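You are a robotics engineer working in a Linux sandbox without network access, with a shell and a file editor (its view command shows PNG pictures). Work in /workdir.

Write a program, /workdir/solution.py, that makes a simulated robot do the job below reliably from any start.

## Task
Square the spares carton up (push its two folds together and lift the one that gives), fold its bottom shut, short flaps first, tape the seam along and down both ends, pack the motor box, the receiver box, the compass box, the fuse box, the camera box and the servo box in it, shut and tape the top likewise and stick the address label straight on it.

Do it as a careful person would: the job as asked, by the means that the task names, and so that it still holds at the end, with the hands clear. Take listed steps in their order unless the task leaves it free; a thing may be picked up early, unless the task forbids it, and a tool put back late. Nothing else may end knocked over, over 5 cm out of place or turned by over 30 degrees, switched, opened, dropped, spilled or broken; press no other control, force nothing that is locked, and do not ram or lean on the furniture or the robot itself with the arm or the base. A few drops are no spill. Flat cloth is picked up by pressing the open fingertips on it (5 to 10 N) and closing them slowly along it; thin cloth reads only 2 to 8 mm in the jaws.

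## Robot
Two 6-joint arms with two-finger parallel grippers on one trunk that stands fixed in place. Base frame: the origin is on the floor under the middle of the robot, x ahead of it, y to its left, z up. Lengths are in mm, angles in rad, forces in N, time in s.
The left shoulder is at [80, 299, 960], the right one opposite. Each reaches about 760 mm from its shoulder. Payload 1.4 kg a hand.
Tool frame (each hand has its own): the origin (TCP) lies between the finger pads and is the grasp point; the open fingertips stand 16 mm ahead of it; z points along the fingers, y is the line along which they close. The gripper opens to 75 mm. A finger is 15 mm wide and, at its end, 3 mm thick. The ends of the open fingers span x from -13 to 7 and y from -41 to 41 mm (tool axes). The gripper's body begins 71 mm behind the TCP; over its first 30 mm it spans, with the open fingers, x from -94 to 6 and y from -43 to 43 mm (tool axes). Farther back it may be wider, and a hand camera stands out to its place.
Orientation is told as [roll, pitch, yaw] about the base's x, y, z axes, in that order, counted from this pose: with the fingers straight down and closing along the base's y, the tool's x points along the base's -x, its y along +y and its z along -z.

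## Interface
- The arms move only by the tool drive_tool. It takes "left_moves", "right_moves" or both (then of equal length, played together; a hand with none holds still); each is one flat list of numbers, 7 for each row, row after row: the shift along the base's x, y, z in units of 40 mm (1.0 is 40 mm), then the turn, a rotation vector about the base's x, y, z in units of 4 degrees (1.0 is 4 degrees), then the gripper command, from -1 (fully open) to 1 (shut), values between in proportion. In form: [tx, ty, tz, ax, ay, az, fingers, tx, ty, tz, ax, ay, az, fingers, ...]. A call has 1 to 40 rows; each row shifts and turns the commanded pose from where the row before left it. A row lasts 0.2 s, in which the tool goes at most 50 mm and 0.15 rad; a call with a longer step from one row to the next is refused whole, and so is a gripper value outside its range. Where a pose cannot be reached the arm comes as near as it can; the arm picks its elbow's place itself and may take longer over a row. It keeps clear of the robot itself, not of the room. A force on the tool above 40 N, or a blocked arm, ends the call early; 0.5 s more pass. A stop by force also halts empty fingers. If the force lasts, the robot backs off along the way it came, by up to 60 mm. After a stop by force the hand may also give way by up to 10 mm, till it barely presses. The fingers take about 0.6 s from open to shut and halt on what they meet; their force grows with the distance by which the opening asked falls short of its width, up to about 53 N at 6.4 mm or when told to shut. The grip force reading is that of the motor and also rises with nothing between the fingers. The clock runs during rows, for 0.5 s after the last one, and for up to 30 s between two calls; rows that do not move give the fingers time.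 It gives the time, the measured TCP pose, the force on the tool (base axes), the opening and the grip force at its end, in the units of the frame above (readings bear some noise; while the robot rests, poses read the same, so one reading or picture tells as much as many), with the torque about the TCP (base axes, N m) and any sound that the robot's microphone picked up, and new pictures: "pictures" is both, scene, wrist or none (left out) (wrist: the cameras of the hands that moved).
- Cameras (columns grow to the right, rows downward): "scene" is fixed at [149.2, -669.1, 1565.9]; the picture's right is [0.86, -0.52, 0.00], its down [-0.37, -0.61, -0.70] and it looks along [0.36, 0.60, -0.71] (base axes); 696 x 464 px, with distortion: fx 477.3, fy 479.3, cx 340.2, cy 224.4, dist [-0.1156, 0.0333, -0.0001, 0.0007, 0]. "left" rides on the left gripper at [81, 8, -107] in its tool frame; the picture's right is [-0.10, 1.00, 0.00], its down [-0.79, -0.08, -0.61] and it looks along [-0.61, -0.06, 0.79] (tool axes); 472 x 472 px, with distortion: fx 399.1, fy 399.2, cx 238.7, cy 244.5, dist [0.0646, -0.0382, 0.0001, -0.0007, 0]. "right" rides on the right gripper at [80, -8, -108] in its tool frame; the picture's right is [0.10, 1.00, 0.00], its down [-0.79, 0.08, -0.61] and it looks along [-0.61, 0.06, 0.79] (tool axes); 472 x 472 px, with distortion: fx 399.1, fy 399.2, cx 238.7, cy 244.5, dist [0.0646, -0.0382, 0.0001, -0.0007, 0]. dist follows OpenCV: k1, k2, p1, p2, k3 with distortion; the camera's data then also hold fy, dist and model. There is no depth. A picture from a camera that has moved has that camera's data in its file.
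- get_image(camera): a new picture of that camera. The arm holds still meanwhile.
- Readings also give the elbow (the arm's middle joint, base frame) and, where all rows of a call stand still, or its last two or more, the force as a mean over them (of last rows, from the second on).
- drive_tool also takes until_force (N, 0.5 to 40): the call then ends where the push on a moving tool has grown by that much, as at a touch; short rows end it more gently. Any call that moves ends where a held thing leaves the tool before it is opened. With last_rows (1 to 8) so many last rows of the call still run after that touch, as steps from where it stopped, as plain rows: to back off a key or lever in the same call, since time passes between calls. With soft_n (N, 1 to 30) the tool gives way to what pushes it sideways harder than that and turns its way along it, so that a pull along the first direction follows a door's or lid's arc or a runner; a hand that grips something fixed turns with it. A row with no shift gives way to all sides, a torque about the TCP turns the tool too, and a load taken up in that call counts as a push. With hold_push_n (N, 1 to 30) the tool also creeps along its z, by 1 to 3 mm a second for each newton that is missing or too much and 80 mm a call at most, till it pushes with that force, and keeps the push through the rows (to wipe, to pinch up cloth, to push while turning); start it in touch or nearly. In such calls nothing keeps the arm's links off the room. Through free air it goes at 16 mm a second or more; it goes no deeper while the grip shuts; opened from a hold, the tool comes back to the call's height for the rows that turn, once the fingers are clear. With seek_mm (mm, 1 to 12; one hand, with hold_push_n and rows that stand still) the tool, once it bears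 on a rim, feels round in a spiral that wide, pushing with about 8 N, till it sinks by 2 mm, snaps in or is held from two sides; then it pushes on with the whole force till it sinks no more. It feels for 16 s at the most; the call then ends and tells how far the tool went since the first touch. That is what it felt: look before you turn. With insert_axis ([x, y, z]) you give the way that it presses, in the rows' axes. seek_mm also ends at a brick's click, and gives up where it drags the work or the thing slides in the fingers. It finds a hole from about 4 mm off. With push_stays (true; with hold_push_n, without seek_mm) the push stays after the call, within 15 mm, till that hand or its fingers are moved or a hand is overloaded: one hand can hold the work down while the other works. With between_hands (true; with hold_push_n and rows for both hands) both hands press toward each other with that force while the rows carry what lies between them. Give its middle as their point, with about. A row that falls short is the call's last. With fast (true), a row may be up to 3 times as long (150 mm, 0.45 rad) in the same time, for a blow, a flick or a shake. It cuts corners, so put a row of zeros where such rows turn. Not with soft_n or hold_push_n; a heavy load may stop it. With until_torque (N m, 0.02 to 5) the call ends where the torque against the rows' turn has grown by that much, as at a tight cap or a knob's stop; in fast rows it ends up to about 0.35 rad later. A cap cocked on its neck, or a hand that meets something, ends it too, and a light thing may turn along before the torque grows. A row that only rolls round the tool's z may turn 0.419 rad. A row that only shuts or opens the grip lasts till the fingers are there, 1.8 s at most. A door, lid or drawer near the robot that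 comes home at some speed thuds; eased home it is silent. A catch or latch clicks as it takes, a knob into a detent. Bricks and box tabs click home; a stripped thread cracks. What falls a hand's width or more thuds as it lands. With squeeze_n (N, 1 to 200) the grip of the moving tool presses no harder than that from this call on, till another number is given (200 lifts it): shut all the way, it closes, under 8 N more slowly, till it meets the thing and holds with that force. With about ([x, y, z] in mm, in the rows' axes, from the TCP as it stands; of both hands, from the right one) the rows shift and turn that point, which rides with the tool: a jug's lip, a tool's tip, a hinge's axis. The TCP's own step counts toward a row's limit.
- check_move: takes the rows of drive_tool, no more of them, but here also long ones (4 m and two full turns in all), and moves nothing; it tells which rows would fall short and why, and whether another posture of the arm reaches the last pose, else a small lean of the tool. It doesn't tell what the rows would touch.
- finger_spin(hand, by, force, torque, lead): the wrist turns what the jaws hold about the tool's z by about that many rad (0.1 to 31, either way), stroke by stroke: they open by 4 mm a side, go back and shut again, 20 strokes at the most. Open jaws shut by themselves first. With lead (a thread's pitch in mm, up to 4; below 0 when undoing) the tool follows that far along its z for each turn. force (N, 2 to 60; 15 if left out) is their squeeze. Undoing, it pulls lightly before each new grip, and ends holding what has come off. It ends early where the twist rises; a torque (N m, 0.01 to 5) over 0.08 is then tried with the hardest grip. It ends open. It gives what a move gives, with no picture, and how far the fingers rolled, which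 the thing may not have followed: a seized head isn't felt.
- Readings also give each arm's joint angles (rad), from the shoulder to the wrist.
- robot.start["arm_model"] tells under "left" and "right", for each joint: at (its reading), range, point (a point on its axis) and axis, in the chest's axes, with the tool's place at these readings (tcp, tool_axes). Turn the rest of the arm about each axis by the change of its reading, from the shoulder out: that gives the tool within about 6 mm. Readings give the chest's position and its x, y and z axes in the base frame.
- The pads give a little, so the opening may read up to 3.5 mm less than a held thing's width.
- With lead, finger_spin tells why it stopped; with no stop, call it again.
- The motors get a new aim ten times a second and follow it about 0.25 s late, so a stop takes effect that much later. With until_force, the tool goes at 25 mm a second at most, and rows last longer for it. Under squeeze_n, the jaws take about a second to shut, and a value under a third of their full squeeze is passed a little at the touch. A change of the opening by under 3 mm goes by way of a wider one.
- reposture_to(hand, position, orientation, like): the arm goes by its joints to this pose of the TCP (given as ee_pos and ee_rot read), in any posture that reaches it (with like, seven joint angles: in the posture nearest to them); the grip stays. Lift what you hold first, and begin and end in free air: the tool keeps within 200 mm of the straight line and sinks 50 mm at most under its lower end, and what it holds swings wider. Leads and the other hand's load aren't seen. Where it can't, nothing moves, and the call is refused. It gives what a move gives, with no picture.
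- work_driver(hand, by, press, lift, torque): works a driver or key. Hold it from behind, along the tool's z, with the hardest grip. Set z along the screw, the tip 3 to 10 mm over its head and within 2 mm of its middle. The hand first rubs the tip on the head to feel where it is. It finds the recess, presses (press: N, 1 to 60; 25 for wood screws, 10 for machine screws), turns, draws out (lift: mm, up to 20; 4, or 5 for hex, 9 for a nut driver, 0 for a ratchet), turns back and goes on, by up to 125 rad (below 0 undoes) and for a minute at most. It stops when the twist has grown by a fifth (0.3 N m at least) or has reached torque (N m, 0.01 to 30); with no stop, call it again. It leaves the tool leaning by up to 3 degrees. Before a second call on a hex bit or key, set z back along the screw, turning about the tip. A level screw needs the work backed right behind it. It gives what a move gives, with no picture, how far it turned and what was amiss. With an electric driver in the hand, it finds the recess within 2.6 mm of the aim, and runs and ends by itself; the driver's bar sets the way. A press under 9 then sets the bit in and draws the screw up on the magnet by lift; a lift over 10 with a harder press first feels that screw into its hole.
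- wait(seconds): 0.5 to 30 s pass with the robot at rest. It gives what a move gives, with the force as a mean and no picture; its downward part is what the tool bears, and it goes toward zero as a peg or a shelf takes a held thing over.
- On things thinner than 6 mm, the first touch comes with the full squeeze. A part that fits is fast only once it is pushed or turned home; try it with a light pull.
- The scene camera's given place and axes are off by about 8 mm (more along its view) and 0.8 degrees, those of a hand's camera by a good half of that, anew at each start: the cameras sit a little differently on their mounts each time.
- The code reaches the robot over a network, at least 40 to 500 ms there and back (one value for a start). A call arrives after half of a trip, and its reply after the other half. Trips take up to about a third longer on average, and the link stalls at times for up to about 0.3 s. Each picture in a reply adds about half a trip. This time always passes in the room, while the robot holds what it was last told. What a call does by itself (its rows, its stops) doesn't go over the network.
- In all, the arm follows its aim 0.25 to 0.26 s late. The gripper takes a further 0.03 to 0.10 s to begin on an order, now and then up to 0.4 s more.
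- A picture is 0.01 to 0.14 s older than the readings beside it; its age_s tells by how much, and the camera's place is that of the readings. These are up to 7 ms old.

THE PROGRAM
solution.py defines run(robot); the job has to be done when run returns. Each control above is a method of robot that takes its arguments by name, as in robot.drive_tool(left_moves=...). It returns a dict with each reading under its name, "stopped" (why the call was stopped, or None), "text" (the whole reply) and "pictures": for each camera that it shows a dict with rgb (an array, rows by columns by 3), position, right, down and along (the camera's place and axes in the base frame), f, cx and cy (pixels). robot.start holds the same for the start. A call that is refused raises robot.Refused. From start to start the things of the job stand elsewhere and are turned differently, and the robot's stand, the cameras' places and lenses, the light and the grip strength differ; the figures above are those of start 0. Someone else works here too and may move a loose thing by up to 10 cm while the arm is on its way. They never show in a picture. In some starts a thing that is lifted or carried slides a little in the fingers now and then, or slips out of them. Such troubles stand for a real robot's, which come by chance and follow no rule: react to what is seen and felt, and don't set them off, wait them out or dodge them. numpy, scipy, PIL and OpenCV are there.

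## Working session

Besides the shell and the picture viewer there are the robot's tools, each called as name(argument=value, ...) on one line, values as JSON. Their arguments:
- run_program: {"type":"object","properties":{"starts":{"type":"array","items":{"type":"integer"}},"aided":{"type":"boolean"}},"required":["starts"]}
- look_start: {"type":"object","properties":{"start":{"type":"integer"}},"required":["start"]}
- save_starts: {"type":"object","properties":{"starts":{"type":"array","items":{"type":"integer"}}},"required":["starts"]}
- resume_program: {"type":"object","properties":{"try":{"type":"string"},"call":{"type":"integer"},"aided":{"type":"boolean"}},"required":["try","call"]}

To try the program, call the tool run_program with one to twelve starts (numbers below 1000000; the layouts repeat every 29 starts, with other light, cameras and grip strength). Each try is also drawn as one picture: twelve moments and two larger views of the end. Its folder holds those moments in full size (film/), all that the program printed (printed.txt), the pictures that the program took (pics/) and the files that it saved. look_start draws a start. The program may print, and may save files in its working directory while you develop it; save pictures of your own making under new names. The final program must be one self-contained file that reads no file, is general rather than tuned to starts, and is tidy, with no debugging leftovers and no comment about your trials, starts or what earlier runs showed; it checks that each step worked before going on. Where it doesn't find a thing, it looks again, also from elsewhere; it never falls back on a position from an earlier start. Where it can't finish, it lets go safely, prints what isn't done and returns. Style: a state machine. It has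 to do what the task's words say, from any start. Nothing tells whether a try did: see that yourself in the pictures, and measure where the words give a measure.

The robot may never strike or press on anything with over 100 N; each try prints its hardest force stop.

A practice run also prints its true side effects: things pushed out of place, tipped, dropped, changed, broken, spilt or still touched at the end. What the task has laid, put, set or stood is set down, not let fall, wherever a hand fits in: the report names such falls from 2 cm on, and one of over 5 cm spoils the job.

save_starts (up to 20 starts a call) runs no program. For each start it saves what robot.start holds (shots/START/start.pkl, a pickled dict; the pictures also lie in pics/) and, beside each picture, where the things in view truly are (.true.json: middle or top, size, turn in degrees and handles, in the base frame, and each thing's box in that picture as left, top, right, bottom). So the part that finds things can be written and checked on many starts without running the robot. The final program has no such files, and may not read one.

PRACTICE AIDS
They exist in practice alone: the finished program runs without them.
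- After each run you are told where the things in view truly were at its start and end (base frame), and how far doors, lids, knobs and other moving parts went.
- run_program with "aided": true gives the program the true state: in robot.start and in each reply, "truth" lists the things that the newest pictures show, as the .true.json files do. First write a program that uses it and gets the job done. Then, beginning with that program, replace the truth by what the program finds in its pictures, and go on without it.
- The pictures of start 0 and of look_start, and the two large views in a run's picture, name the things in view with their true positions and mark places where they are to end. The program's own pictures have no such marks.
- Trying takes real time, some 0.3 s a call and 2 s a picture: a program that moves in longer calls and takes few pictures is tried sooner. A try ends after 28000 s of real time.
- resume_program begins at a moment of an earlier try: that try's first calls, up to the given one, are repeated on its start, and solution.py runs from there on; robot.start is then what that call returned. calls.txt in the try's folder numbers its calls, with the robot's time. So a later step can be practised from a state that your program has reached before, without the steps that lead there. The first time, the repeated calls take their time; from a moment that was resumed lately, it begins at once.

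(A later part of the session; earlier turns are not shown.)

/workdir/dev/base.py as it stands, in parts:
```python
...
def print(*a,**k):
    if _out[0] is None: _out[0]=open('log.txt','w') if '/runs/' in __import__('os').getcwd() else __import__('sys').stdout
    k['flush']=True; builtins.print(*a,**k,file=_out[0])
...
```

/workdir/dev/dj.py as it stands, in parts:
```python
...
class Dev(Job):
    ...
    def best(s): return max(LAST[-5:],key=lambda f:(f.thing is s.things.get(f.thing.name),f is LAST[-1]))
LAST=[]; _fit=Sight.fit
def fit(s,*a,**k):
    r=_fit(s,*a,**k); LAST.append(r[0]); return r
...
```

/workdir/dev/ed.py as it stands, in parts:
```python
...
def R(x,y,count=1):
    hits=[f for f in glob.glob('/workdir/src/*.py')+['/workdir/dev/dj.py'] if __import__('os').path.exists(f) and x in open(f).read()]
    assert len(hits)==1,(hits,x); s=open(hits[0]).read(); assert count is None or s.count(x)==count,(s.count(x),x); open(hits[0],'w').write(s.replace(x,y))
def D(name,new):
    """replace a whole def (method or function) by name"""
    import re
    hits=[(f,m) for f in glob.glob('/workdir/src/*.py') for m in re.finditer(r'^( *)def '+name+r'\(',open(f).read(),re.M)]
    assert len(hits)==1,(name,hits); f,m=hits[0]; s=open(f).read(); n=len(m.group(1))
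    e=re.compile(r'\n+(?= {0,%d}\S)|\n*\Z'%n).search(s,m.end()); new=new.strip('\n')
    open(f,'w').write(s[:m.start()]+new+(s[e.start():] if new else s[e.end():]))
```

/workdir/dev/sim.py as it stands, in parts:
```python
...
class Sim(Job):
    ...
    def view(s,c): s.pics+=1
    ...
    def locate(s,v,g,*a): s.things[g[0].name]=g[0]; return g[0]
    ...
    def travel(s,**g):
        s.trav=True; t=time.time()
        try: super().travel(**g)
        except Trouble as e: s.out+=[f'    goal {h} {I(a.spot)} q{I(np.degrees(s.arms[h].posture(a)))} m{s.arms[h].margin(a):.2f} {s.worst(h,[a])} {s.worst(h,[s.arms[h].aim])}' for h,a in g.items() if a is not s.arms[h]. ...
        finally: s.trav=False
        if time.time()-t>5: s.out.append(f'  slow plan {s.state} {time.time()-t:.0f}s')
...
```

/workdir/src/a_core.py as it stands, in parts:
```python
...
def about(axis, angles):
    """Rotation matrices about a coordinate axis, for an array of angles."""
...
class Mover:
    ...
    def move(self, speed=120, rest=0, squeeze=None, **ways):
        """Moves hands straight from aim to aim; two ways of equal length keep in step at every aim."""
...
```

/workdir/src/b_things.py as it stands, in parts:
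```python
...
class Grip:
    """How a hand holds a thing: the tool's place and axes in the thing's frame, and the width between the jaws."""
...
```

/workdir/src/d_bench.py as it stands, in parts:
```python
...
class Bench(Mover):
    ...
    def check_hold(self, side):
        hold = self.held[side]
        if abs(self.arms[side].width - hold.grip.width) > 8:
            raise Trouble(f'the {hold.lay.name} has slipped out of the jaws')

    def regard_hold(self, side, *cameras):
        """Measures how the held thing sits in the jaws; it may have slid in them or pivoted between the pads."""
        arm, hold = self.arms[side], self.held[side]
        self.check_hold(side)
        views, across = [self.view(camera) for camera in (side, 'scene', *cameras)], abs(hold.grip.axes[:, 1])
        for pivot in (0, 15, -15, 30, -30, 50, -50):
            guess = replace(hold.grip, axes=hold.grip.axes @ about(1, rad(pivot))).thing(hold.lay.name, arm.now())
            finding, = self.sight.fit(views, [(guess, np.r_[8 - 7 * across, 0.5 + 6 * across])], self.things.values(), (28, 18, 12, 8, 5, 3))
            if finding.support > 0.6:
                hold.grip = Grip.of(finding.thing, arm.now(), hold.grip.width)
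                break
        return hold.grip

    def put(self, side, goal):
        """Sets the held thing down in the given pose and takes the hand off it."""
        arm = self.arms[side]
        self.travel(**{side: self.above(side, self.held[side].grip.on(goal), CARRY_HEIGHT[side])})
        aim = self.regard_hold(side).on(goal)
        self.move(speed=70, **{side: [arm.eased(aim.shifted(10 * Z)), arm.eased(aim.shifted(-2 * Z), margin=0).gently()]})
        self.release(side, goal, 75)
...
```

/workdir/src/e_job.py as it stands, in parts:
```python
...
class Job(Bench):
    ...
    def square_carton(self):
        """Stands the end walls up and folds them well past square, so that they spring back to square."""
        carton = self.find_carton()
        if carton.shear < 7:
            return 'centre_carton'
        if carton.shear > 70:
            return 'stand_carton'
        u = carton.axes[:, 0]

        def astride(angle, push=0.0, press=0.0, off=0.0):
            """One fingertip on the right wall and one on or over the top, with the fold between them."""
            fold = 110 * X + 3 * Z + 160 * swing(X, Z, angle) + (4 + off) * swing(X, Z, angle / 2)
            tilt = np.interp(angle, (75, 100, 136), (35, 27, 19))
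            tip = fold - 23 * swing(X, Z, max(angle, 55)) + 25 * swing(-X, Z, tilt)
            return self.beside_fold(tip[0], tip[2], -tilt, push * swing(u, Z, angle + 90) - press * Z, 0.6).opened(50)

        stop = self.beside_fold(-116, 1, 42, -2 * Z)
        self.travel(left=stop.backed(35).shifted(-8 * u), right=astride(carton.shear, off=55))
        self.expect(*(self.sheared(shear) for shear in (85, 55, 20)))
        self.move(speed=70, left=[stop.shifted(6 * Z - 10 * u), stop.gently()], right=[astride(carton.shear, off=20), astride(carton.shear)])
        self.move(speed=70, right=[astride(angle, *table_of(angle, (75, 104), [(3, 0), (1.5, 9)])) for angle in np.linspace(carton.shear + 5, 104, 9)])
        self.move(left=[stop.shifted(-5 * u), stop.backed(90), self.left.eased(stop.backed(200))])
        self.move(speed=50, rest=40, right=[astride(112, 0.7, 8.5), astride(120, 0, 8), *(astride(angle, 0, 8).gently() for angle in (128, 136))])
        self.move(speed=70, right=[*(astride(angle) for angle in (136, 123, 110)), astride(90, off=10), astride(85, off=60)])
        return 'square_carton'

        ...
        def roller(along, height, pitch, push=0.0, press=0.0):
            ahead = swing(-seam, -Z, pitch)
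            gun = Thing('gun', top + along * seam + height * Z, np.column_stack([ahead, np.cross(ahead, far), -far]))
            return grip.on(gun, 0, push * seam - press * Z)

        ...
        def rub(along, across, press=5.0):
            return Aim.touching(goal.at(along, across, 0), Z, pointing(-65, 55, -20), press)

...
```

```bash
cd /workdir && sed -n 300,600p src/e_job.py
```

```text
        swung = goal.slid(axle, carton.seam - goal.seam)
        self.carry([(axle, carton), (vec(*axle[:2], high), swung), (vec(*end[:2], high) - 25 * far, goal), (end, goal)],
                   [goal, carton.slid(end + reach * far, goal.seam - carton.seam), swung, carton])

    def stand_carton(self):
        """Stands the lying carton up: at first on its top flaps, later on its taped bottom."""
        if not self.find_carton().lying:
            return 'fold_short_flaps' if self.end == 'bottom' else 'spread_flaps'
        place, lower = (WORK_PLACE, 0) if self.end == 'bottom' else (PACK_PLACE, 90)
        carton = self.shift(LYING_PLACE, 98, 66)
        self.tumble(carton, 54, 0, standing(place, SEAM + 1, lower, 180 - carton.shear))
        return 'stand_carton'

    def lay_carton(self):
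        """Lays the carton on its side, the open top toward the robot."""
        carton = self.find_carton()
        if carton.lying:
            self.end, self.spread = 'top', False
            return 'stand_carton'
        axes = np.column_stack([-heading(105), heading(15), Z])
        self.tumble(carton, 44, -12, replace(carton, place=LYING_PLACE + (TABLE + 83) * Z, axes=axes))
        return 'lay_carton'

    def shift(self, place, seam, within=18.0):
        """Slides the carton to a place, unless it is near enough."""
        for _ in range(3):
            carton = self.find_carton()
            goal = carton.slid(place, seam - carton.seam)
            if norm(goal.place - carton.place) < within and abs(seam - carton.seam) < within / 3:
                return carton
            halfway = carton.slid((carton.place + goal.place) / 2, (seam - carton.seam) / 2)
            self.carry([(step.place + rise * Z, step) for step, rise in [(carton, 8), (halfway, 16), (goal, 10)]], [goal, carton])
        raise Trouble('the carton does not go to its place')

    # ------------------------------------------------------------ folding

    def spread_flaps(self):
        """Bends the short flaps outward, so that the hand has room in the carton."""
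        carton = self.shift(PACK_PLACE, SEAM, 24)
        axes = {'left': pointing(carton.seam - 180, 68), 'right': pointing(carton.seam - 90, 55)}

        def on_flap(side, angle, press=0.01):
            return flap_aim(carton, side, -angle, axes[side], -press, 62)

        self.travel(**{side: on_flap(side, -22).shifted(50 * Z) for side in SIDE})
        self.expect(carton.folded(short=-55), carton.folded(short=-25), carton)
        self.spread = True
        self.move(speed=70, **{side: [on_flap(side, -22), on_flap(side, -5)] + [
            on_flap(side, angle, np.interp(angle, (0, 40, 75, 100), (3, 7, 5.5, 4))) for angle in range(10, 116, 15)] for side in SIDE})
        self.move(**{side: [on_flap(side, angle) for angle in (115, 90, 65, 40, 15)] + [on_flap(side, 0).shifted(45 * Z)] for side in SIDE})
        return 'pack'

    def fold_short_flaps(self):
        """Folds both short flaps right down into the carton, so that they spring back no farther than level."""
        carton = self.shift(WORK_PLACE if self.end == 'bottom' else PACK_PLACE, SEAM, 27)
        _, seam, far = carton.lid()
        leans = {'left': [(42, 22, -10), (45, 22, -10), (57, 0, 3), (36, -1, 3), (12, -2, 4), (0, 0, 0)],
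                 'right': [(40, 40, 26), (36, 38, 26), (48, 13, 20), (40, 7, 12), (11, 1, 4), (0, 8, 0)]}
        starts = {side: carton.flaps[FLAPS.index((side, 1))] for side in SIDE}

        def on_flap(side, angle, pressing=1.0):
            out = SIDE[side] * seam
            lean, aside, spin = table_of(angle, (-40, 0, 90, 128, 165, 178), leans[side])
            press = np.interp(angle - starts[side], (0, 25, 50, 75, 100, 130), (0, 1.5, 3, 3.5, 3.5, 3.4) if self.spread else (0, 6.5, 7.5, 5.8, 4, 3.4))
            axes = frame(swing(swing(-Z, -out, lean), far, aside), out) @ about(2, rad(spin))
            squared = replace(carton, shear=np.interp(angle, (0, 80), (carton.shear, 90)))
            return self.arms[side].eased(flap_aim(squared, side, angle, axes, pressing * press, aside=SIDE[side] * carton.brace), 20, 0.02)

        self.travel(**{side: arm.eased(on_flap(side, starts[side]).shifted(30 * SIDE[side] * seam)) for side, arm in self.arms.items()})
        self.home_in(*SIDE)
        self.expect(replace(carton.folded(short=92), shear=90.0), carton.folded(short=45), carton)
        self.move(speed=60, **{side: [on_flap(side, angle) for angle in np.linspace(starts[side], 128, 14)] for side in SIDE})
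        short = 0
        for side, arm in self.arms.items():
            self.move(speed=50, rest=2, **{side: [on_flap(side, angle) for angle in (140, 152, 165, 176)]})
            short = max(short, (arm.aim.spot - arm.reached()) @ seam * SIDE[side])
            self.move(speed=80, **{side: [on_flap(side, angle) for angle in (165, 152, 140, 128)]})
        self.move(**{side: [on_flap(side, angle, 0) for angle in np.linspace(128, 25, 8)] for side in SIDE})
        self.spread = True
        if short > 16:
            raise Trouble('a short flap does not go down')
        return 'fold_long_flaps'

    def fold_long_flaps(self):
        """Folds both long flaps down; then the left hand holds them with a finger on each."""
        carton = self.shift(WORK_PLACE, SEAM + 5)
        top, seam, far = carton.lid()
        walls = {'left': 'front', 'right': 'back'}

        def on_flap(side, angle):
            course, dip, roll = table_of(angle, (0, 90), {'left': [(-34, 25, -48), (0, 52, -14)], 'right': [(111, 27, -68), (112, 41, -78)]}[side])
            press = np.interp(angle, (0, 15, 30, 50, 70, 90), (0, 5.5, 8, 6.5, 5.3, 6.5))
            aim = flap_aim(carton, walls[side], angle, pointing(carton.seam - 180 + course, dip, roll), press, 66 - angle / 22, 16 * SIDE[side] * seam)
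            return self.arms[side].eased(aim, 20)

        starts = {side: carton.flaps[FLAPS.index((wall, 1))] for side, wall in walls.items()}
        ways = {side: [on_flap(side, angle) for angle in np.linspace(starts[side], 90, 10)] for side in SIDE}
        self.travel(**{side: on_flap(side, starts[side] - 14).shifted(0 * Z) for side in SIDE})
        self.home_in(*SIDE)
        self.expect(*(carton.folded(long=angles) for angles in (90, 50, 15, (50, 15), (15, 50))))
        last, first = sorted(SIDE, key=starts.get)
        if starts[first] - starts[last] > 15:
            self.move(speed=50, **{first: ways[first], last: [ways[last][0].pushing(aim.force * (-1, -1, 0)) for aim in ways[first]]})
            ways[first] = [ways[first][-1].pushing(aim.force * (-1, -1, 0) - 16 * Z) for aim in ways[last]]
        self.move(speed=50, rest=1, **ways)
        if (self.left.reached() - self.right.reached()) @ far > 62:
            raise Trouble('a long flap does not go down')
        pressing, beyond = self.left.aim, np.clip((self.left.reached() - top) @ far, 12, 34)
        openings = np.linspace(0, beyond + 20, 6)[[1, 2, 3, 4, 5, 5]]
        self.play([{'left': Aim.touching(pressing.spot, Z, pressing.axes, 6.5, opening)} for opening in openings])
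        self.move(left=Aim.touching(top + 16 * seam + (beyond / 2 - 10) * far + 2 * Z, Z, pointing(carton.seam - 180, 52), 17, openings[-1]))
        self.move(right=[self.right.aim.shifted(0 * Z), self.right.aim.shifted(40 * Z - 50 * far)])
        if abs(self.left.reached()[2] - self.left.aim.spot[2]) > 9:
            raise Trouble('the long flaps do not lie flat')
        return 'fetch_gun'

    # ------------------------------------------------------------ taping

    def fetch_gun(self):
        carton = self.things['carton']
        if not self.locate([self.gaze('right', carton.place, 320), self.view('scene'), self.view('left')], [carton]):
            raise Trouble('the carton does not look shut')
        self.pick('right', 'gun', [(TAPING_GRIP, 0)])
        if norm(turn_of(self.held['right'].grip.axes @ TAPING_GRIP.axes.T)) > rad(10):
            self.put('right', self.gun_park)
            return 'fetch_gun'
        return 'tape_seam'

    def tape_seam(self):
        """Rolls the tape up the right end, along the seam and down the left end, and cuts it by tilting the gun."""
        carton, grip = self.things['carton'], self.held['right'].grip
        top, seam, far = carton.lid()

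        def roller(along, height, pitch, push=0.0, press=0.0):
            ahead = swing(-seam, -Z, pitch)
            gun = Thing('gun', top + along * seam + height * Z, np.column_stack([ahead, np.cross(ahead, far), -far]))
            return grip.on(gun, 0, push * seam - press * Z)

        def on_top(along, press=6.0):
            return roller(along, 14, np.interp(along, (-100, -45, 30, 100), (110, 115, 88, 58)), press=press)

        def roll(*way, back_to):
            """Tape is heard to rip off the roll only while it sticks without a gap; in silence the roller goes back for the gap."""
            for steps in (way, [*back_to, way[-1]]):
                self.heard = []
                self.move(speed=50, right=list(steps))
                if 'rip' in self.heard:
                    return self.heard
            raise Trouble('the tape does not stick')

        self.travel(right=roller(-165, -20, 108))
        grip = self.regard_hold('right', 'left')
        self.move(speed=60, right=roller(-138, -43, 108))
        self.home_in('right')
        roll(roller(-126, -43, 108), roller(-126, -43, 108, 5), back_to=[roller(-126, -36, 108, 7)])
        roll(roller(-126, -8, 108, 5), back_to=[roller(-126, -40, 108, 7)])
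        sounds = roll(roller(-127, -8, 108), roller(-127, 22, 109), roller(-102, 25, 110), on_top(-102, 0), on_top(-102), back_to=[on_top(-109)])
        sounds += roll(on_top(-72), back_to=[on_top(-100, 8)]) + roll(on_top(-44), back_to=[on_top(-90, 8)])
        corner = Aim.touching(top + 85 * seam + 64 * far + 2 * Z, Z, pointing(carton.seam - 206, 25, -25), 16)
        self.move(left=[self.left.aim.shifted(0 * Z), self.left.aim.shifted(25 * Z + 15 * seam), corner.shifted(25 * Z), corner.shifted(0 * Z), corner])
        for along in (5, 54, 103):
            sounds += roll(on_top(along), back_to=[on_top(along - 49, 8), on_top(along - 90, 8)])
        sounds += roll(on_top(103, 0), roller(128, 17, 40), roller(131, -9, 37), roller(126, -10, 37, -5), back_to=[roller(126, -3, 37, -4)])
        sounds += roll(roller(126, -27, 37, -5), back_to=[roller(126, -12, 37, -6)])
        self.heard = []
        self.move(speed=50, right=roller(126, -43, 37, -5))
        for pitch in (52, 62, 72, 82):
            if self.heard[-1:] != ['snap']:
                self.move(speed=50, right=roller(126, -43, pitch, -4))
        self.move(right=[self.right.aim.shifted(0 * Z), self.right.aim.shifted(14 * seam), roller(138, 45, 70)])
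        self.move(left=[corner.shifted(0 * Z), corner.shifted(35 * Z + 40 * far)])
        if 'snap' in sounds or self.heard[-1:] != ['snap']:
            raise Trouble('the tape did not come off in one piece')
        return 'stow_gun'

    def stow_gun(self):
        self.expect(self.things['carton'], self.things['carton'].folded(long=50))
        self.put('right', self.gun_park)
        return 'lay_carton' if self.end == 'bottom' else 'turn_for_label'

    # ------------------------------------------------------------ packing

    def pack(self):
        """Puts the next box in its place: four side by side and two on top, all clear of the short flaps' swing."""
        name = next(name for name in SLOTS if name not in self.packed)
        carton = self.find_carton()
        grip = packing_grip(name)
        self.rest('right')
        if self.best_grip('left', self.things[name], [(grip, 0)])[0] < 4:
            self.restage(name)
            return 'pack'
        self.pick('left', name, [(grip, 0)])
        goal = slot(carton, name)
        aim = grip.on(goal.varied(vec(0, 0, 0, -SLOTS[name][5], 0, 0)))
        aside = 8 * np.sign(SLOTS[name][0]) * goal.axes[:, 0] * (len(self.packed) % 2)
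        way = [self.left.eased(aim.shifted(aside * (height < 50) + height * Z)) for height in np.linspace(TABLE + 190 - goal.place[2], 32, 4)]
        self.travel(left=way[0])
        self.move(left=way[1:])
        self.home_in('left')
        sits = self.regard_hold('left').thing(name, aim)
        aim = aim.shifted(goal.middle - sits.middle)
        self.move(speed=40, rest=1, left=[aim.shifted(aside + 28 * Z), aim.shifted(aside + 7 * Z), aim.shifted(6 * Z)])
        self.home_in('left')
        self.move(speed=40, left=aim.shifted(-2 * Z))
        self.release('left', goal, grip.width + 8)
        self.packed.append(name)
        del self.things[name]
        self.move(left=[step.opened(grip.width + 8) for step in (aim.shifted(22 * Z), *way[-2::-1])])
        return 'pack' if len(self.packed) < len(SLOTS) else 'fold_short_flaps'

    # ------------------------------------------------------------ labelling

    def label_pinch(self, skew, dip, opening=0.0):
        """The fingers above and below the label's overhanging end, askew to its length."""
        feeder = self.things['feeder']
        return Aim.at(feeder.at(-47, -skew / 6, 0), pointing(bearing(feeder.axes[:, 0]) + skew, dip, 90), opening, point=vec(-3, 0, 8))

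    def least_dip(self, skew):
        dips = np.arange(8, 46, 2)
        slack = np.min([self.slack('right', [self.label_pinch(skew, dip, 24).backed(back) for dip in dips], TRUNK) for back in (0, 25)], 0)
        return dips[np.argmax(slack > 5)] if slack.max() > 5 else 90

    def turn_for_label(self):
        """Turns the carton to suit the way in which the right hand can best take the label."""
        self.label_skew = min(range(-30, 36, 5), key=lambda skew: max(self.least_dip(skew), 12) + abs(skew) / 8)
        self.shift(LABEL_PLACE, 92 - self.label_skew)
        return 'return_gun'

    def return_gun(self):
        self.pick('right', 'gun', [(CARRYING_GRIP, 0)])
        self.put('right', self.gun_home)
        return 'peel_label'

    def peel_label(self):
        feeder, arm = self.find('right', 'feeder'), self.right
        pinch = self.label_pinch(self.label_skew, max(self.least_dip(self.label_skew), 10), 24)
        self.travel(right=arm.eased(pinch.backed(40)))
        self.move(speed=50, right=pinch.backed(24))
        self.home_in('right')
        self.move(speed=40, right=pinch)
        self.fingers('right', 0, 3)
        self.move(speed=40, right=[arm.eased(arm.aim.shifted(rise * Z - back * feeder.axes[:, 0]), margin=0.02)
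                                   for back, rise in [(12, 3), (30, 14), (35, 45), (35, 110)]])
        return 'stick_label'

    def stick_label(self):
        """Holds the label just over its place, pins it with the left hand, lets it go and rubs it down."""
        carton, arm, skew = self.things['carton'], self.right, self.label_skew
        top, seam, far = carton.lid()
        goal = Thing('label', top + 2 * Z - 30 * far - 25 * seam, np.column_stack([seam, -far, Z]))
        flat = Aim.at(goal.at(-47, -skew / 6, 0), pointing(carton.seam + skew, 0, 90), point=vec(-3, 0, 8))
        grip = Grip.of(goal, flat, 0)
        aim = Aim.at(flat.spot + 9 * Z, pointing(carton.seam + skew, 11, 90), point=flat.point)
        arm.load = grip.load('label')
        self.travel(right=aim.shifted(60 * Z))
        self.home_in('right')
        views = [self.gaze('left', goal.place + 50 * Z, 220, (50, 80)), self.view('scene')]
        finding, = self.sight.fit(views, [(grip.thing('label', arm.now()), vec(8, 8, 8, 6, 12, 8))], [carton], (28, 18, 12, 8, 5, 3))
        if finding.support < 0.4:
            raise Trouble('the label is not in the fingers')
        spin = turn(Z * rad(wrap(bearing(goal.axes[:, 1]) - bearing(finding.thing.axes[:, 1]))))
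        reach = spin @ (finding.thing.place - arm.reached())
        aim = Aim.at(goal.place + 9 * Z - norm(reach) * heading(bearing(reach)), spin @ aim.axes, point=aim.point)
        self.move(speed=35, right=[aim.shifted(45 * Z), aim])
        arm.load = Load()

        def rub(along, across, press=5.0):
            return Aim.touching(goal.at(along, across, 0), Z, pointing(-65, 55, -20), press)

        self.travel(left=rub(15, 0).shifted(35 * Z))
        self.move(speed=50, rest=1, left=[rub(15, 0, 0), rub(15, 0)])
        self.fingers('right', 10)
        self.move(speed=35, right=[arm.aim.backed(15), arm.eased(arm.aim.backed(50))])
        self.rest('right')
        self.move(speed=60, left=[rub(*spot) for spot in [(48, 0), (48, 29), (15, 15), (0, 29), (-48, 29), (-15, 10), (-48, 0), (-15, -10),
                                                          (-48, -29), (0, -29), (15, -15), (48, -29), (48, -29, 0)]])
        self.move(left=self.left.aim.shifted(40 * Z))
        self.things['label'] = goal
        return 'retire'

    def retire(self):
        self.rest(*SIDE)


def run(robot):
    Job(robot).run()
```

```bash
cd /workdir && cat dev/dj.py dev/sim.py dev/ed.py dev/ld.py dev/sh.py dev/sm dev/ll; cat /tmp/h.py; cat dev/see.py
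```

```text
"""development wrapper round the job: logging, truth, snapshots, offline fake"""
import os; os.environ.setdefault('OMP_NUM_THREADS','1')
import sys,glob,pickle,time,builtins,traceback,types
sys.path[:0]=['/workdir/src','/workdir/dev']
from e_job import *
from see import truths
np.set_printoptions(precision=2, suppress=True, linewidth=200)
I=lambda v:'['+' '.join(f'{x+0:.0f}' for x in np.round(v)+0)+']'
PARTS=[('upper',4),('fore',9),('wrist',11),('tip',21),('finger',33),('fbase',41),('body',47),('motor',50),('rod',54),('cam',55),('load',999)]
FINE={}
def key(r): return np.r_[r['clock'],r['left_ee_pos'],r['right_ee_pos']]
def show(t): return f"{t.name}{I(t.middle)}"+(f" D{t.seam:.0f} sh{t.shear:.0f} fl{I(t.flaps)}" if t.name=='carton' else f" y{bearing(t.axes[:,0]):.0f}")
class Spy:
    def __init__(s,robot,job): s.r=robot; s.job=job; s.start=robot.start; s.Refused=robot.Refused
    def __getattr__(s,k):
        def call(**a):
            r=getattr(s.r,k)(**a); s.job.n+=1; s.job.keep(r); return r
        return call
class Dev(Job):
    cheat=True; stop=None
    def __init__(s,robot):
        super().__init__(robot); s.robot=Spy(robot,s); s.n=0; s.truth={}; s.shift_=(np.zeros(3),np.eye(3)); s.clock=0; s.state='survey'; s.keep(robot.start)
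        for v in s.surveyed: v.n=0
    def say(s,*a):
        with open('log.txt','a') as f: builtins.print(*a,file=f)
    def dump(s,x):
        with open('log.pkl','ab') as f: pickle.dump(x,f)
    def keep(s,r):
        for t in r.get('truth') or []: s.truth[t['name']]=dict(t,n=s.n)
        s.clock=r.get('clock',s.clock)
        s.dump(dict({k:v for k,v in r.items() if k!='pictures'},n=s.n,joints={h:a.joints for h,a in s.arms.items()},widths={h:a.width for h,a in s.arms.items()},pictures={c:{k:v for k,v in P.items() if k!='rgb'} for c,P in (r.get('pictures') or {}).items()}))
        for c,P in (r.get('pictures') or {}).items(): cv2.imwrite(f'p{s.n:03d}_{c}.png',np.ascontiguousarray(P['rgb'][:,:,::-1]))
    def true(s,name,since):
        T=[t for t in s.truth.values() if t['n']>=since and {'feeder':'label'}.get(name,name) in t['name']]
        t=truths(T).get(name) if T else None
        if t is None: return
        p,R=s.shift_; t=replace(t,name=name,place=R@t.place+p,axes=R@t.axes)
        if name=='carton' and abs(t.axes[2,1])>.7:
            if t.axes[2,1]<0: t=replace(t,axes=t.axes*[1,-1,-1],shear=180-t.shear,flaps=t.flaps[[6,5,4,7,2,1,0,3]])
            if t.axes[:,0]@heading(100)>0: t=replace(t,axes=t.axes*[-1,1,-1],flaps=t.flaps[[2,3,0,1,6,7,4,5]])
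        return t
    def miss(s,a,t):
        if t is None: return '?'
        per=360/len(a.likes()); o=f"d{I(a.middle-t.middle)}{wrap(bearing(a.axes[:,0])-bearing(t.axes[:,0]),per):+.0f}"
        if a.name=='carton': o+=f" true sh{t.shear:.0f} fl{I(t.flaps)}".replace('nan','.')+(f' TILT{np.degrees(np.arccos(abs(t.axes[2]).max())):.0f}' if abs(t.axes[2]).max()<.998 else '')
        return o
    def angles(s):
        o=[]
        for k,t in s.truth.items():
            if t['n']==s.n and 'now' in t:
                if 'wall' in k: o.append(f"th={180-t['now'] if 'back' in k else t['now']:.0f}")
                elif abs(t['now'])>3 and abs(t['now']-90)>3: o.append(''.join(w[0] for w in k.split()[2:4])+f"={t['now']:.0f}")
        return ' '.join(sorted(set(o)))
    def view(s,c):
        v=super().view(c); v.n=s.n; return v
    def travel(s,**g):
        s.quiet=True
        try: super().travel(**g)
        finally: s.quiet=False
    quiet=False; mute=('park_gun','clear_boxes','centre_carton','stow_gun','return_gun')
    fine={}; pics=()
    def play(s,rows,**o):
        k=FINE.get(s.state)
        if not k or s.quiet or s.n<FINE.get('after',0) or FINE.get('side','left' if 'left' in rows[0] else 'right') not in rows[0]: return super().play(rows,**o)
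        for i in range(0,len(rows),k):
            super().play(rows[i:i+k],**o); [s.view(c) for c in FINE.get('pics',())]
    def send(s,**a):
        r=super().send(**a); out=f"#{s.n}"
        for h,arm in s.arms.items():
            if h+'_moves' in a: out+=f" {h[0].upper()}{I(arm.reached())} e{I(arm.reached()-arm.aim.spot)} F{I(arm.force+arm.load.weight*Z)} w{arm.width:.0f}"
        ex=' '.join(l for l in r['text'].split('\n') if not l.startswith(('clock','left_','right_','chest','left joints','right joints','stops so far'))).replace('out of reach, approached as far as the arm can','')[:220]
        if ex.strip() or not (s.quiet or s.state in s.mute): s.say('  '+out,s.angles(),'!! '+ex if ex.strip() else '')
        return r
    def take_stock(s):
        super().take_stock(); s.surveyed=[]
        P=[(t.middle,s.true(k,0).middle) for k,t in s.things.items() if k!='sheet' and s.true(k,0)]; A,B=np.array(P).transpose(1,0,2); a,b=[(Q-Q.mean(0))[:,:2]@[1,1j] for Q in (A,B)]
        R=about(2,np.angle((a*b.conj()).sum())); s.shift_=((A.mean(0)-R@B.mean(0))*[1,1,0],R)
        s.say(' stock',I(s.shift_[0]),show(s.things['sheet']),*[k[:3]+s.miss(t,s.true(k,0))[:16] for k,t in s.things.items() if k!='sheet'])
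    def locate(s,views,guesses,*a):
        s.dump(dict(locate=[v.n for v in views],guesses=guesses,things=dict(s.things),errors=s.sight.errors,true=s.true(guesses[0].name,views[0].n),state=s.state))
        f=super().locate(views,guesses,*a); t=s.true(guesses[0].name,views[0].n)
        s.say(f' see{[v.n for v in views]}',show(f)+' '+s.miss(f,t) if f else 'NONE '+(show(t) if t else ''),f'sup{s.best.support:.2f}/{s.best.count}')
        if s.cheat and t and t.name=='carton' and (f is None or norm(f.place-t.place)>8 or abs(wrap(f.seam-t.seam))>4) and abs(t.axes[2]).max()>.99:
            s.say(' !! CHEAT'); g=guesses[0]; f=s.things['carton']=replace(t,axes=g.slid(t.place,t.seam-g.seam).axes,flaps=np.where(np.isnan(t.flaps),g.flaps,t.flaps))
        return f
    def regard_hold(s,side,*v):
        name,g0=s.held[side].lay.name,s.held[side].grip; g=super().regard_hold(side,*v); T=[t for t in s.truth.values() if t['n']>=s.n-len(v)-1 and name in t['name']]; p,R=s.shift_
        s.say(f' hold#{s.n}',name,I(g.place-g0.place),I(np.degrees(turn_of(g.axes@g0.axes.T))),'d'+I(g.thing(name,s.arms[side].now()).middle-R@T[0]['centre']-p) if T else '?',f'sup{s.best.support:.2f}/{s.best.count}'); return g
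    def enter(s,state):
        if s.stop and s.stop(s,state): return None
        s.state=state
        if state!='survey' and not s.__dict__.pop('resumed',0):
            r=s.robot.wait(seconds=.5); pickle.dump({k:v for k,v in vars(s).items() if k not in('robot','stop','cheat')},open(f'state{s.n}.pkl','wb')); np.save(f'state{s.n}.npy',key(r))
        s.say(f'== {state} #{s.n} t={s.clock:.0f}')
        return super().enter(state)
    limit=2
    def recover(s,state):
        s.say('!! TROUBLE',sys.exc_info()[1]); [s.view(c) for c in DOUBTS]
        if sum(s.failures.values())>=s.limit: return None
        return super().recover(state)
    @property
    def best(s): return max(LAST[-5:],key=lambda f:(f.thing is s.things.get(f.thing.name),f is LAST[-1]))
LAST=[]; _fit=Sight.fit
def fit(s,*a,**k):
    r=_fit(s,*a,**k); LAST.append(r[0]); return r
Sight.fit=fit
def go(robot,stop=None,cheat=True,cls=Dev,state=None):
    j=cls(robot); j.stop=stop; j.cheat=cheat
    if robot.start['clock']>1:
        f=min(sorted(glob.glob('/workdir/runs/*/state*.npy'))[::-1],key=lambda f:norm(np.load(f)-key(robot.start))); vars(j).update(pickle.load(open(f[:-3]+'pkl','rb'))); j.resumed=1; j.heard=[]; j.say('resumed',f,norm(np.load(f)-key(robot.start)).round(1))
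    state=state or j.state
    try:
        j.run(state)
    except Trouble as e: j.say('!! TROUBLE',e); [j.view(c) for c in DOUBTS]
    except Exception: j.say('!! '+traceback.format_exc()); [j.view(c) for c in DOUBTS]
    j.say(f'== end #{j.n} t={j.clock:.0f}')
"""kinematic dry run over layouts: python3 dev/sim.py 0 1 2 | all"""
import sys; sys.path.insert(0,'/workdir/dev')
from dj import *
from multiprocessing import Pool
LAY=pickle.load(open('/workdir/dev/layouts.pkl','rb'))
for s_,p in {6:(402,-271),16:(452,-371)}.items(): g=LAY[1]['gun']; LAY[s_]['gun']=g.slid(p,0)
LAY[24]["feeder"]=LAY[24]["feeder"].slid((590,-420),0)
import e_job; e_job.print=lambda *a:0
class Fake:
    class Refused(Exception): pass
    def __init__(s,n): s.start=dict(pickle.load(open(f'/workdir/shots/{n}/start.pkl','rb')),pictures={})
class Sim(Job):
    def __init__(s,n): super().__init__(Fake(n)); s.lay=LAY[n]; s.t=0; s.out=[]; s.state=''; s.pics=0; s.trav=False
    def view(s,c): s.pics+=1
    def take_stock(s):
        s.things=dict(s.lay)
        for h,a in s.arms.items(): a.chain=true_chain(h,s.random.normal(size=17)*DOUBTS[h]); a.aim=a.aim_of(a.wanted,75)
        s.sight.fit=lambda v,w,*a,**k:[Finding(w[0][0],99,1,np.zeros(6))]
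    def locate(s,v,g,*a): s.things[g[0].name]=g[0]; return g[0]
    def send(s,**a):
        s.t+=.9+.2*max(len(v) for k,v in a.items() if 'moves' in k)/7; s.heard+=['rip' if 'roll' in [f.name for f in traceback.extract_stack()] else 'snap']*(s.state=='tape_seam')
        for h,arm in s.arms.items(): arm.joints=arm.posture(arm.aim); arm.width=max(arm.aim.opening,s.wide.get(h,0))
        return dict(stopped=None,text='')
    wide={}
    def best_grip(s,side,*a): r=super().best_grip(side,*a); s.wide={**s.wide,side:r[2].width}; return r
    def travel(s,**g):
        s.trav=True; t=time.time()
        try: super().travel(**g)
        except Trouble as e: s.out+=[f'    goal {h} {I(a.spot)} q{I(np.degrees(s.arms[h].posture(a)))} m{s.arms[h].margin(a):.2f} {s.worst(h,[a])} {s.worst(h,[s.arms[h].aim])}' for h,a in g.items() if a is not s.arms[h].aim][:1]; raise
        finally: s.trav=False
        if time.time()-t>5: s.out.append(f'  slow plan {s.state} {time.time()-t:.0f}s')
    def worst(s,h,A,*but):
        g=s.gaps(h,np.array([s.arms[h].posture(a) for a in A]),A[0].opening,s.obstacles(*but),False)[0]; g[:,11:21]+=12; g[:,21:33]+=6; i,j=np.unravel_index(g.argmin(),g.shape); return round(g[i,j]),[n for n,k in PARTS if j<k][0],int(i)
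    def play(s,rows,**o):
        for h in rows[0]:
            m=[s.arms[h].margin(r[h]) for r in rows]; i=int(np.argmin(m)); ln=[f.lineno for f in traceback.extract_stack() if 'e_job' in f.filename][-1]
            if m[i]<0: s.out.append(f'  {s.state}:{ln} {h} limit {m[i]:.2f} row {i}/{len(rows)} {I(rows[i][h].spot)} q{I(np.degrees(s.arms[h].motors(rows[i][h])[0]))}')
            if not s.trav and len(rows[0])==1:
                w=s.worst(h,[r[h] for r in rows],*([] if s.state in('pack','tape_seam','stick_label','peel_label') else ['carton']),*(['gun',*BOXES] if rows[0][h].opening==0 and len(rows)==4 else []))
                if w[0]<-14*(s.state=='fold_short_flaps'): s.out.append(f'  {s.state}:{ln} {h} gap {w}/{len(rows)}')
        if not s.trav:
            g=s.between(rows)
            if g[0]<10: s.out.append(f'  {s.state}:{ln} arms {g}/{len(rows)}')
        super().play(rows,**o)
    def between(s,rows):
        (A,ra),(B,rb)=[a.nominal.balls(np.array([a.motors(r.get(h,a.aim))[0] for r in rows]),rows[0].get(h,a.aim).opening) for h,a in s.arms.items()]
        g=norm(A[:,:,None]-B[:,None],axis=-1)-ra[:,None]-rb; k,i,j=np.unravel_index(g.argmin(),g.shape); nm=lambda j:[n for n,k in PARTS if j-1<k][0]
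        return round(g.min()),nm(i),nm(j),int(k)
    def enter(s,state):
        s.state=state; s.visits[state,s.end]+=1
        if s.visits[state,s.end]>25: raise Trouble('loop')
        return getattr(s,state)()
    def recover(s,state): s.out.append(f'  !! {state}: {sys.exc_info()[1]}')
def one(n):
    j=Sim(n%29); j.random=np.random.default_rng(n); t=time.time()
    try: j.run()
    except Trouble as e: j.out.append(f'  !! {j.state}: {e}')
    return '\n'.join([f"{n}: t={j.t:.0f} cpu={time.time()-t:.0f} pics={j.pics} clear={j.visits['clear_boxes','bottom']-1} pack={j.visits['pack','top']} skew={j.label_skew}",*j.out])
if __name__=='__main__':
    with Pool(2) as p:
        for r in p.imap(one,range(29) if sys.argv[1]=='all' else map(int,sys.argv[1:])): builtins.print(r,flush=True)
import glob
def R(x,y,count=1):
    hits=[f for f in glob.glob('/workdir/src/*.py')+['/workdir/dev/dj.py'] if __import__('os').path.exists(f) and x in open(f).read()]
    assert len(hits)==1,(hits,x); s=open(hits[0]).read(); assert count is None or s.count(x)==count,(s.count(x),x); open(hits[0],'w').write(s.replace(x,y))
def D(name,new):
    """replace a whole def (method or function) by name"""
    import re
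    hits=[(f,m) for f in glob.glob('/workdir/src/*.py') for m in re.finditer(r'^( *)def '+name+r'\(',open(f).read(),re.M)]
    assert len(hits)==1,(name,hits); f,m=hits[0]; s=open(f).read(); n=len(m.group(1))
    e=re.compile(r'\n+(?= {0,%d}\S)|\n*\Z'%n).search(s,m.end()); new=new.strip('\n')
    open(f,'w').write(s[:m.start()]+new+(s[e.start():] if new else s[e.end():]))
import sys; sys.path.insert(0,'/workdir/dev')
from dj import *
def load(run):
    d=sorted(glob.glob(f'/workdir/runs/{run}*'))[0]; f=open(d+'/log.pkl','rb'); L=[]
    while True:
        try: L.append(pickle.load(f))
        except EOFError: return d,{r['n']:r for r in L if 'n' in r},[r for r in L if 'locate' in r]
def state(run,n): return pickle.load(open(sorted(glob.glob(f'/workdir/runs/{run}*'))[0]+f'/state{n}.pkl','rb'))
def view(d,R,n,errors):
    r=R[n]; c,P=list(r['pictures'].items())[0]
    v=View(c,dict(P,rgb=cv2.imread(f'{d}/p{n:03d}_{c}.png')[:,:,::-1]),{h:types.SimpleNamespace(joints=r['joints'][h],width=r['widths'][h]) for h in SIDE}); v.settle(errors); v.n=n; return v
import sys,cv2,glob,numpy as np
R=glob.glob(f'/workdir/runs/{sys.argv[1]}*')[0]; H=int(sys.argv[2]); cols=int(sys.argv[3]); ims=[]
for a in sys.argv[4:]:
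    c={'s':'scene','S':'scene','l':'left','r':'right'}[a[-1]]; im=cv2.imread(f'{R}/p{int(a[:-1]):03d}_{c}.png')
    if im is None: print('missing',a); continue
    if a[-1]=='s': im=im[90:350,190:450]
    im=cv2.resize(im,(int(im.shape[1]*H/im.shape[0]),H),interpolation=cv2.INTER_AREA if H<im.shape[0] else cv2.INTER_CUBIC)
    cv2.putText(im,a,(4,16),0,.55,(0,0,255),2); ims.append(im)
rows=[np.hstack(ims[i:i+cols]) for i in range(0,len(ims),cols)]; W=max(r.shape[1] for r in rows)
cv2.imwrite('/workdir/v/a.png',np.vstack([np.pad(r,((0,0),(0,W-r.shape[1]),(0,0))) for r in rows]))
#!/bin/bash
# summary of runs
for d in $(ls -d /workdir/runs/${1}*); do echo -n "--- $(basename $d): "; grep -E "^==|TROUBLE|NONE|thud|Error|crack" $d/log.txt | sed -E 's/^== //; s/ t=.*//; s/^  (#[0-9]+).*heard:/\1 heard/; s/ \(the readings.*//; s/; the commanded.*//; s/a move ended early: //' | cut -c1-110 | awk '{if($1==p&&NF==2)printf "%s",$2; else printf " %s",$0; p=$1} END{print ""}'; done
#!/bin/bash
# ll RUN from to [width]
d=$(ls -d /workdir/runs/${1}* | head -1); echo "--- $(basename $d)"
awk -v a=$2 -v b=$3 '{ if (match($0,/#[0-9]+|see\[[0-9]+/)) {s=substr($0,RSTART,RLENGTH); gsub(/[^0-9]/,"",s); n=s+0} if(n>=a&&n<=b) print}' $d/log.txt | sed -E 's/ w0//g; s/  */ /g; s/see\[([0-9]+)[^]]*\]/see\1/; s/ th=(8[5-9]|9[0-5]) / /' | cut -c1-${4:-150}
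import sys; sys.path.insert(0,'/workdir/dev')
from ld import *
def draw(v,blocks,col):
    im=np.uint8(np.clip(v.rgb[...,::-1]*130,0,255)).copy()
    for b in blocks:
        if b.tint: cv2.polylines(im,[cv2.convexHull(np.int32(v.pixels(b.corners())))],True,col,1)
    return cv2.resize(im,(460,460))
ims=[]
for run,n0,ns in [('048',446,(448,449,450)),('048',511,(513,514,515)),('043',446,(448,449,450)),('043',500,(502,503,504)),('035_start4',187,(189,190,191)),('048',446,(444,445)),('048',511,(509,510))]:
    d,R,L=load(run); st=state(run,n0); S=st['sight']; arm=st['right']; arm.joints=R[ns[0]]['joints']['right']
    try: V=[view(d,R,n,S.errors) for n in ns]
    except Exception as e: print(e); continue
    print(run,ns); across=abs(TAPING_GRIP.axes[:,1])
    for pivot in (0,8,-8,-20):
      for reaches in ((28,18,12,8,5,3),):
        g=replace(TAPING_GRIP,axes=about(1,rad(pivot))@TAPING_GRIP.axes).thing('gun',arm.now())
        f,=S.fit(V,[(g,np.r_[8-7*across,.5+6*across])],st['things'].values(),reaches); G=Grip.of(f.thing,arm.now(),22)
        print('  ',pivot,I(G.place-TAPING_GRIP.place),I(np.degrees(turn_of(G.axes@TAPING_GRIP.axes.T))),f'{f.support:.2f}/{f.count}',f.doubt[[0,2,4]].round(1),end=';')
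        if run=='048' and len(ns)==3 and pivot==0: ims.append(np.hstack([draw(v,f.thing.blocks,(0,255,0)) for v in V]))
    print()
cv2.imwrite('v/a.png',np.vstack(ims))
from dv import *
from c_sight import *
import types
def load_views(run,sel=None):
    d=glob.glob(f'/workdir/runs/{run}')[0]; L=pickle.load(open(d+'/log.pkl','rb')); out=[]
    for r in L:
        for c,P in r['pictures'].items():
            f=f"{d}/p{r['n']:03d}_{c}.png"
            if (sel is not None and r['n'] not in sel) or not os.path.exists(f): continue
            v=View(c,dict(P,rgb=cv2.imread(f)[:,:,::-1]),{h:types.SimpleNamespace(joints=r['joints'][h],width=r['widths'][h]) for h in SIDE}); v.n=r['n']; out.append(v)
    return out,L
def draw(v,things,H=400,crop=False):
    im=np.clip(v.rgb*140*(.6+.4*v.open[...,None]),0,255).astype(np.uint8)[:,:,::-1].copy(); k=H/im.shape[0]; o=np.zeros(2)
    B=[b for t in things for b in t.blocks]; a,b,sh,P,N,ow=v.outline(B); px=v.pixels(P)
    if v.camera=='scene':
        c=v.pixels(vec(450,0,800)); r=min(int((300 if crop else 620)*v.focal[0]/v.depths(vec(450,0,800))),230); o=np.clip(c-r,0,vec(*v.size)-2*r).astype(int); im=im[o[1]:o[1]+2*r,o[0]:o[0]+2*r]; k=H/(2*r)
    im=cv2.resize(im,(H,H),interpolation=cv2.INTER_AREA if k<1 else cv2.INTER_CUBIC)
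    for i in set(ow):
        m=v.edges(B[i].tint,px[ow==i],N[ow==i],3)
        for p,e in zip(px[ow==i],m): cv2.circle(im,((p-o+.5)*k-.5).round().astype(int),1,(0,255,0) if abs(e)<2 else (255,0,255),-1)
    cv2.putText(im,f'{getattr(v,"n","")}{v.camera[0]}',(4,16),0,.55,(0,0,255),2); return im
def sheet(ims,cols,f='/workdir/v/a.png'):
    ims=ims+[ims[0]*0]*(-len(ims)%cols); cv2.imwrite(f,np.vstack([np.hstack(ims[i:i+cols]) for i in range(0,len(ims),cols)]))
def truths(T):
    T={t['name']:t for t in T}; o={}; Rz=lambda a:turn(Z*rad(a))
    for k in BOXES:
        if k+' box' in T: t=T[k+' box']; o[k]=Thing(k,vec(*t['centre'])-Z*t['size'][2]/2,Rz(t['yaw']))
    if 'red tape gun' in T: t=T['red tape gun']; o['gun']=Thing('gun',vec(*t['centre'])+Rz(t['yaw'])@vec(141,-50,0),Rz(t['yaw']))
    if 'address label' in T: t=T['address label']; o['feeder']=o['label']=Thing('feeder',vec(*t['centre']),Rz(t['yaw']+90))
    r=true_carton(T.values())
    if r: o['carton']=Carton('carton',r[0],r[1],np.degrees(r[2]),vec(*[T.get(f'spares carton {w} {"bottom" if e<0 else "top"} flap',{}).get('now',np.nan) for w,e in FLAPS]))
    return o
def diff(a,t):
    per={'motor':90,'compass':90}.get(a.name,180 if a.name in BOXES else 360)
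    return f"{a.name[:4]}{I(np.r_[(a.place-t.place)[:2 if abs(a.place[2]-t.place[2])<1.5 else 3],wrap(bearing(a.axes[:,0])-bearing(t.axes[:,0]),per)])}"
```

```bash
cd /workdir && time python3 /tmp/h.py; grep -h "hold#" runs/04[0-8]*/log.txt runs/039*/log.txt | awk '{print $2,$NF}' | sort | awk '{a[$1]=a[$1]" "$2} END{for(k in a)print k,a[k]}' | sed 's/sup//g' | cut -c1-420
```

```text
048 (448, 449, 450)
   0 [-4 1 -13] [0 -8 0] 0.64/155 [1.2 1.7 0.7];   8 [10 0 14] [0 8 0] 0.07/164 [3.6 3.9 2.8];   -8 [-3 1 -14] [0 -9 0] 0.58/161 [1.2 1.9 0.8];   -20 [5 1 -20] [0 -19 0] 0.59/151 [1.1 1.6 0.4];
048 (513, 514, 515)
   0 [-1 0 -2] [0 0 0] 0.84/158 [1.1 1.7 0.6];   8 [-1 0 -1] [0 1 0] 0.82/158 [1.2 1.7 0.7];   -8 [-1 0 -2] [0 -1 0] 0.82/160 [1.1 1.8 0.7];   -20 [4 2 -26] [0 -27 0] 0.04/142 [2.  7.  3.3];
043 (448, 449, 450)
   0 [0 1 -2] [0 0 0] 0.74/159 [1.2 2.3 0.8];   8 [-1 0 -1] [0 2 0] 0.78/155 [1.2 2.1 0.8];   -8 [4 1 -7] [0 -8 0] 0.66/166 [1.2 2.9 1.1];   -20 [4 2 -25] [0 -26 0] 0.03/143 [2.  7.  3.2];
043 (502, 503, 504)
   0 [-6 1 -1] [0 0 0] 0.77/163 [1.1 1.8 0.7];   8 [5 0 -4] [0 2 0] 0.11/166 [3.5 2.2 0.9];   -8 [-5 1 -1] [0 -1 0] 0.78/160 [1.1 1.9 0.7];   -20 [2 1 -9] [0 -13 0] 0.71/157 [1.1 1.9 0.6];
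035_start4 (189, 190, 191)
   0 [-4 1 -2] [0 1 0] 0.82/158 [1.1 1.8 0.8];   8 [-5 0 -1] [0 2 0] 0.82/160 [1.2 1.8 0.7];   -8 [-3 1 -3] [0 0 0] 0.78/160 [1.1 2.  0.8];   -20 [5 1 -8] [0 -13 0] 0.61/167 [1.1 1.8 0.5];
048 (444, 445)
   0 [1 0 -15] [0 -8 0] 0.80/150 [1.3 2.6 1.1];   8 [-2 0 -11] [0 -4 0] 0.74/149 [1.6 2.8 1.2];   -8 [3 0 -17] [0 -11 0] 0.81/149 [1.2 2.8 1.1];   -20 [3 2 17] [0 -14 0] 0.14/161 [1.2 3.5 1.1];
048 (509, 510)
   0 [2 0 -10] [0 -7 0] 0.83/150 [1.3 2.5 1. ];   8 [1 0 -8] [0 -5 0] 0.78/150 [1.5 2.5 1.1];   -8 [4 0 -11] [0 -10 0] 0.82/149 [1.2 2.7 1.1];   -20 [4 1 26] [0 -13 0] 0.19/160 [1.2 3.5 1.1];
camera  0.88/50 0.88/51 0.98/57 1.00/47 1.00/47 1.00/56
gun  0.00/0 0.00/0 0.00/0 0.00/0 0.61/142 0.77/150 0.78/148 0.80/147 0.89/64 0.91/96 0.92/145 0.93/177 0.93/177 0.94/173 0.94/173 0.94/173 0.95/222 0.95/222 0.95/222 0.95/238 0.95/238 0.96/170 0.96/170 0.96/172 0.96/172 0.96/172 0.98/48 1.00/61
servo  0.91/257 0.91/257 0.97/58 1.00/58
motor  0.98/47 1.00/50
compass  0.93/43 0.96/52 0.98/42 0.98/52 1.00/39 1.00/40 1.00/40 1.00/41 1.00/53 1.00/54
receiver  1.00/38 1.00/41 1.00/44 1.00/49
fuse  0.95/39 0.98/44 1.00/29 1.00/30
real	0m3.267s
user	0m3.242s
sys	0m0.060s
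```

```bash
cd /workdir && cat > /tmp/e.py <<'EOF'
import sys; sys.path.insert(0,'/workdir/dev')
from ed import *
D('regard_hold','''
    def regard_hold(self, side, *cameras):
        """Measures how the held thing sits in the jaws; it may have slid in them or pivoted between the pads."""
        arm, hold = self.arms[side], self.held[side]
        self.check_hold(side)
        views, across = [self.view(camera) for camera in (side, 'scene', *cameras)], abs(hold.grip.axes[:, 1])
        doubt, findings = np.r_[8 - 7 * across, 0.5 + 6 * across], []
        for pivots in [(0, 7, -7), (16, -16), (30, -30, 50, -50)]:
            for pivot in pivots:
                guess = replace(hold.grip, axes=hold.grip.axes @ about(1, rad(pivot))).thing(hold.lay.name, arm.now())
                finding, = self.sight.fit(views, [(guess, doubt)], self.things.values(), (28, 18, 12, 8, 5, 3, 3))
                findings.append((finding.support - abs(pivot) / 400, finding.thing))
            support, thing = max(findings, key=lambda pair: pair[0])
            if support > 0.8:
                break
        if support > 0.6:
            hold.grip = Grip.of(thing, arm.now(), hold.grip.width)
        return hold.grip
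''')
R("""        self.travel(right=roller(-165, -20, 108))
        grip = self.regard_hold('right', 'left')
        self.move(speed=60, right=roller(-138, -43, 108))
""","""        self.travel(right=roller(-152, 25, 108))
        grip = self.regard_hold('right', 'left')
        self.move(speed=60, right=[roller(-152, -20, 108), roller(-138, -43, 108)])
""")
R("def rub(along, across, press=5.0):","def rub(along, across, press=4.0):")
R("self.move(speed=50, rest=40, right=","self.move(speed=50, rest=5, right=")
R("    def best(s): return max(LAST[-5:],key=lambda f:(f.thing is s.things.get(f.thing.name),f is LAST[-1]))","    def best(s): return max(LAST,key=lambda f:(f.thing is s.things.get(f.thing.name),f.support))")
R("        f=super().locate(views,guesses,*a); t=","        LAST.clear(); f=super().locate(views,guesses,*a); t=")
R("        name,g0=s.held[side].lay.name","        LAST.clear(); name,g0=s.held[side].lay.name")
EOF
python3 /tmp/e.py
cat > dev/build.py <<'EOF'
import glob,re,sys
parts=[''.join(l for l in open(f) if '# build: skip' not in l).strip('\n') for f in sorted(glob.glob('/workdir/src/[a-z]_*.py'))]
out=sys.argv[1] if len(sys.argv)>1 else '/workdir/solution.py'
open(out,'w').write('\n\n\n'.join(parts)+'\n'); print(out,sum(p.count('\n')+1 for p in parts),'lines')
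EOF
python3 dev/build.py /tmp/sol.py && python3 -c "import sys; sys.path.insert(0,'/tmp'); import sol" && python3 dev/sim.py 0 7; cat solution.py; ls runs | tail -5; ls runs/048_start4 | head -20; cat runs/048_start4/printed.txt | head
```

```text
/tmp/sol.py 1764 lines
0: t=813 cpu=21 pics=143 clear=3 pack=7 skew=-25
7: t=777 cpu=20 pics=133 clear=2 pack=6 skew=0
  clear_boxes:170 left limit -0.00 row 0/2 [234 521 738] q[59 17 147 -2 -20 32]
  clear_boxes:170 left limit -0.00 row 0/4 [234 521 738] q[59 17 147 -2 -20 32]
import sys; sys.path.insert(0,'/workdir/dev')
from dj import *
Dev.limit=1
def run(robot): go(robot,cheat=False)
044_start4
045_start4
046_start4
047_start4
048_start4
calls.txt
film
film.png
log.pkl
log.txt
p409_left.png
p411_right.png
p412_scene.png
p422_left.png
p424_right.png
p425_scene.png
p436_right.png
p437_scene.png
p438_left.png
p440_right.png
p444_right.png
p445_scene.png
p448_right.png
p449_scene.png
p450_left.png
tape_seam: the tape does not stick
```

```bash
cd /workdir && sed -i 's/Dev.limit=1/Dev.limit=3/' solution.py && cp solution.py dev/wrap.py; df -h /workdir | tail -1
```

```text
/dev/vda        252G  4.8G   77G   6% /
```

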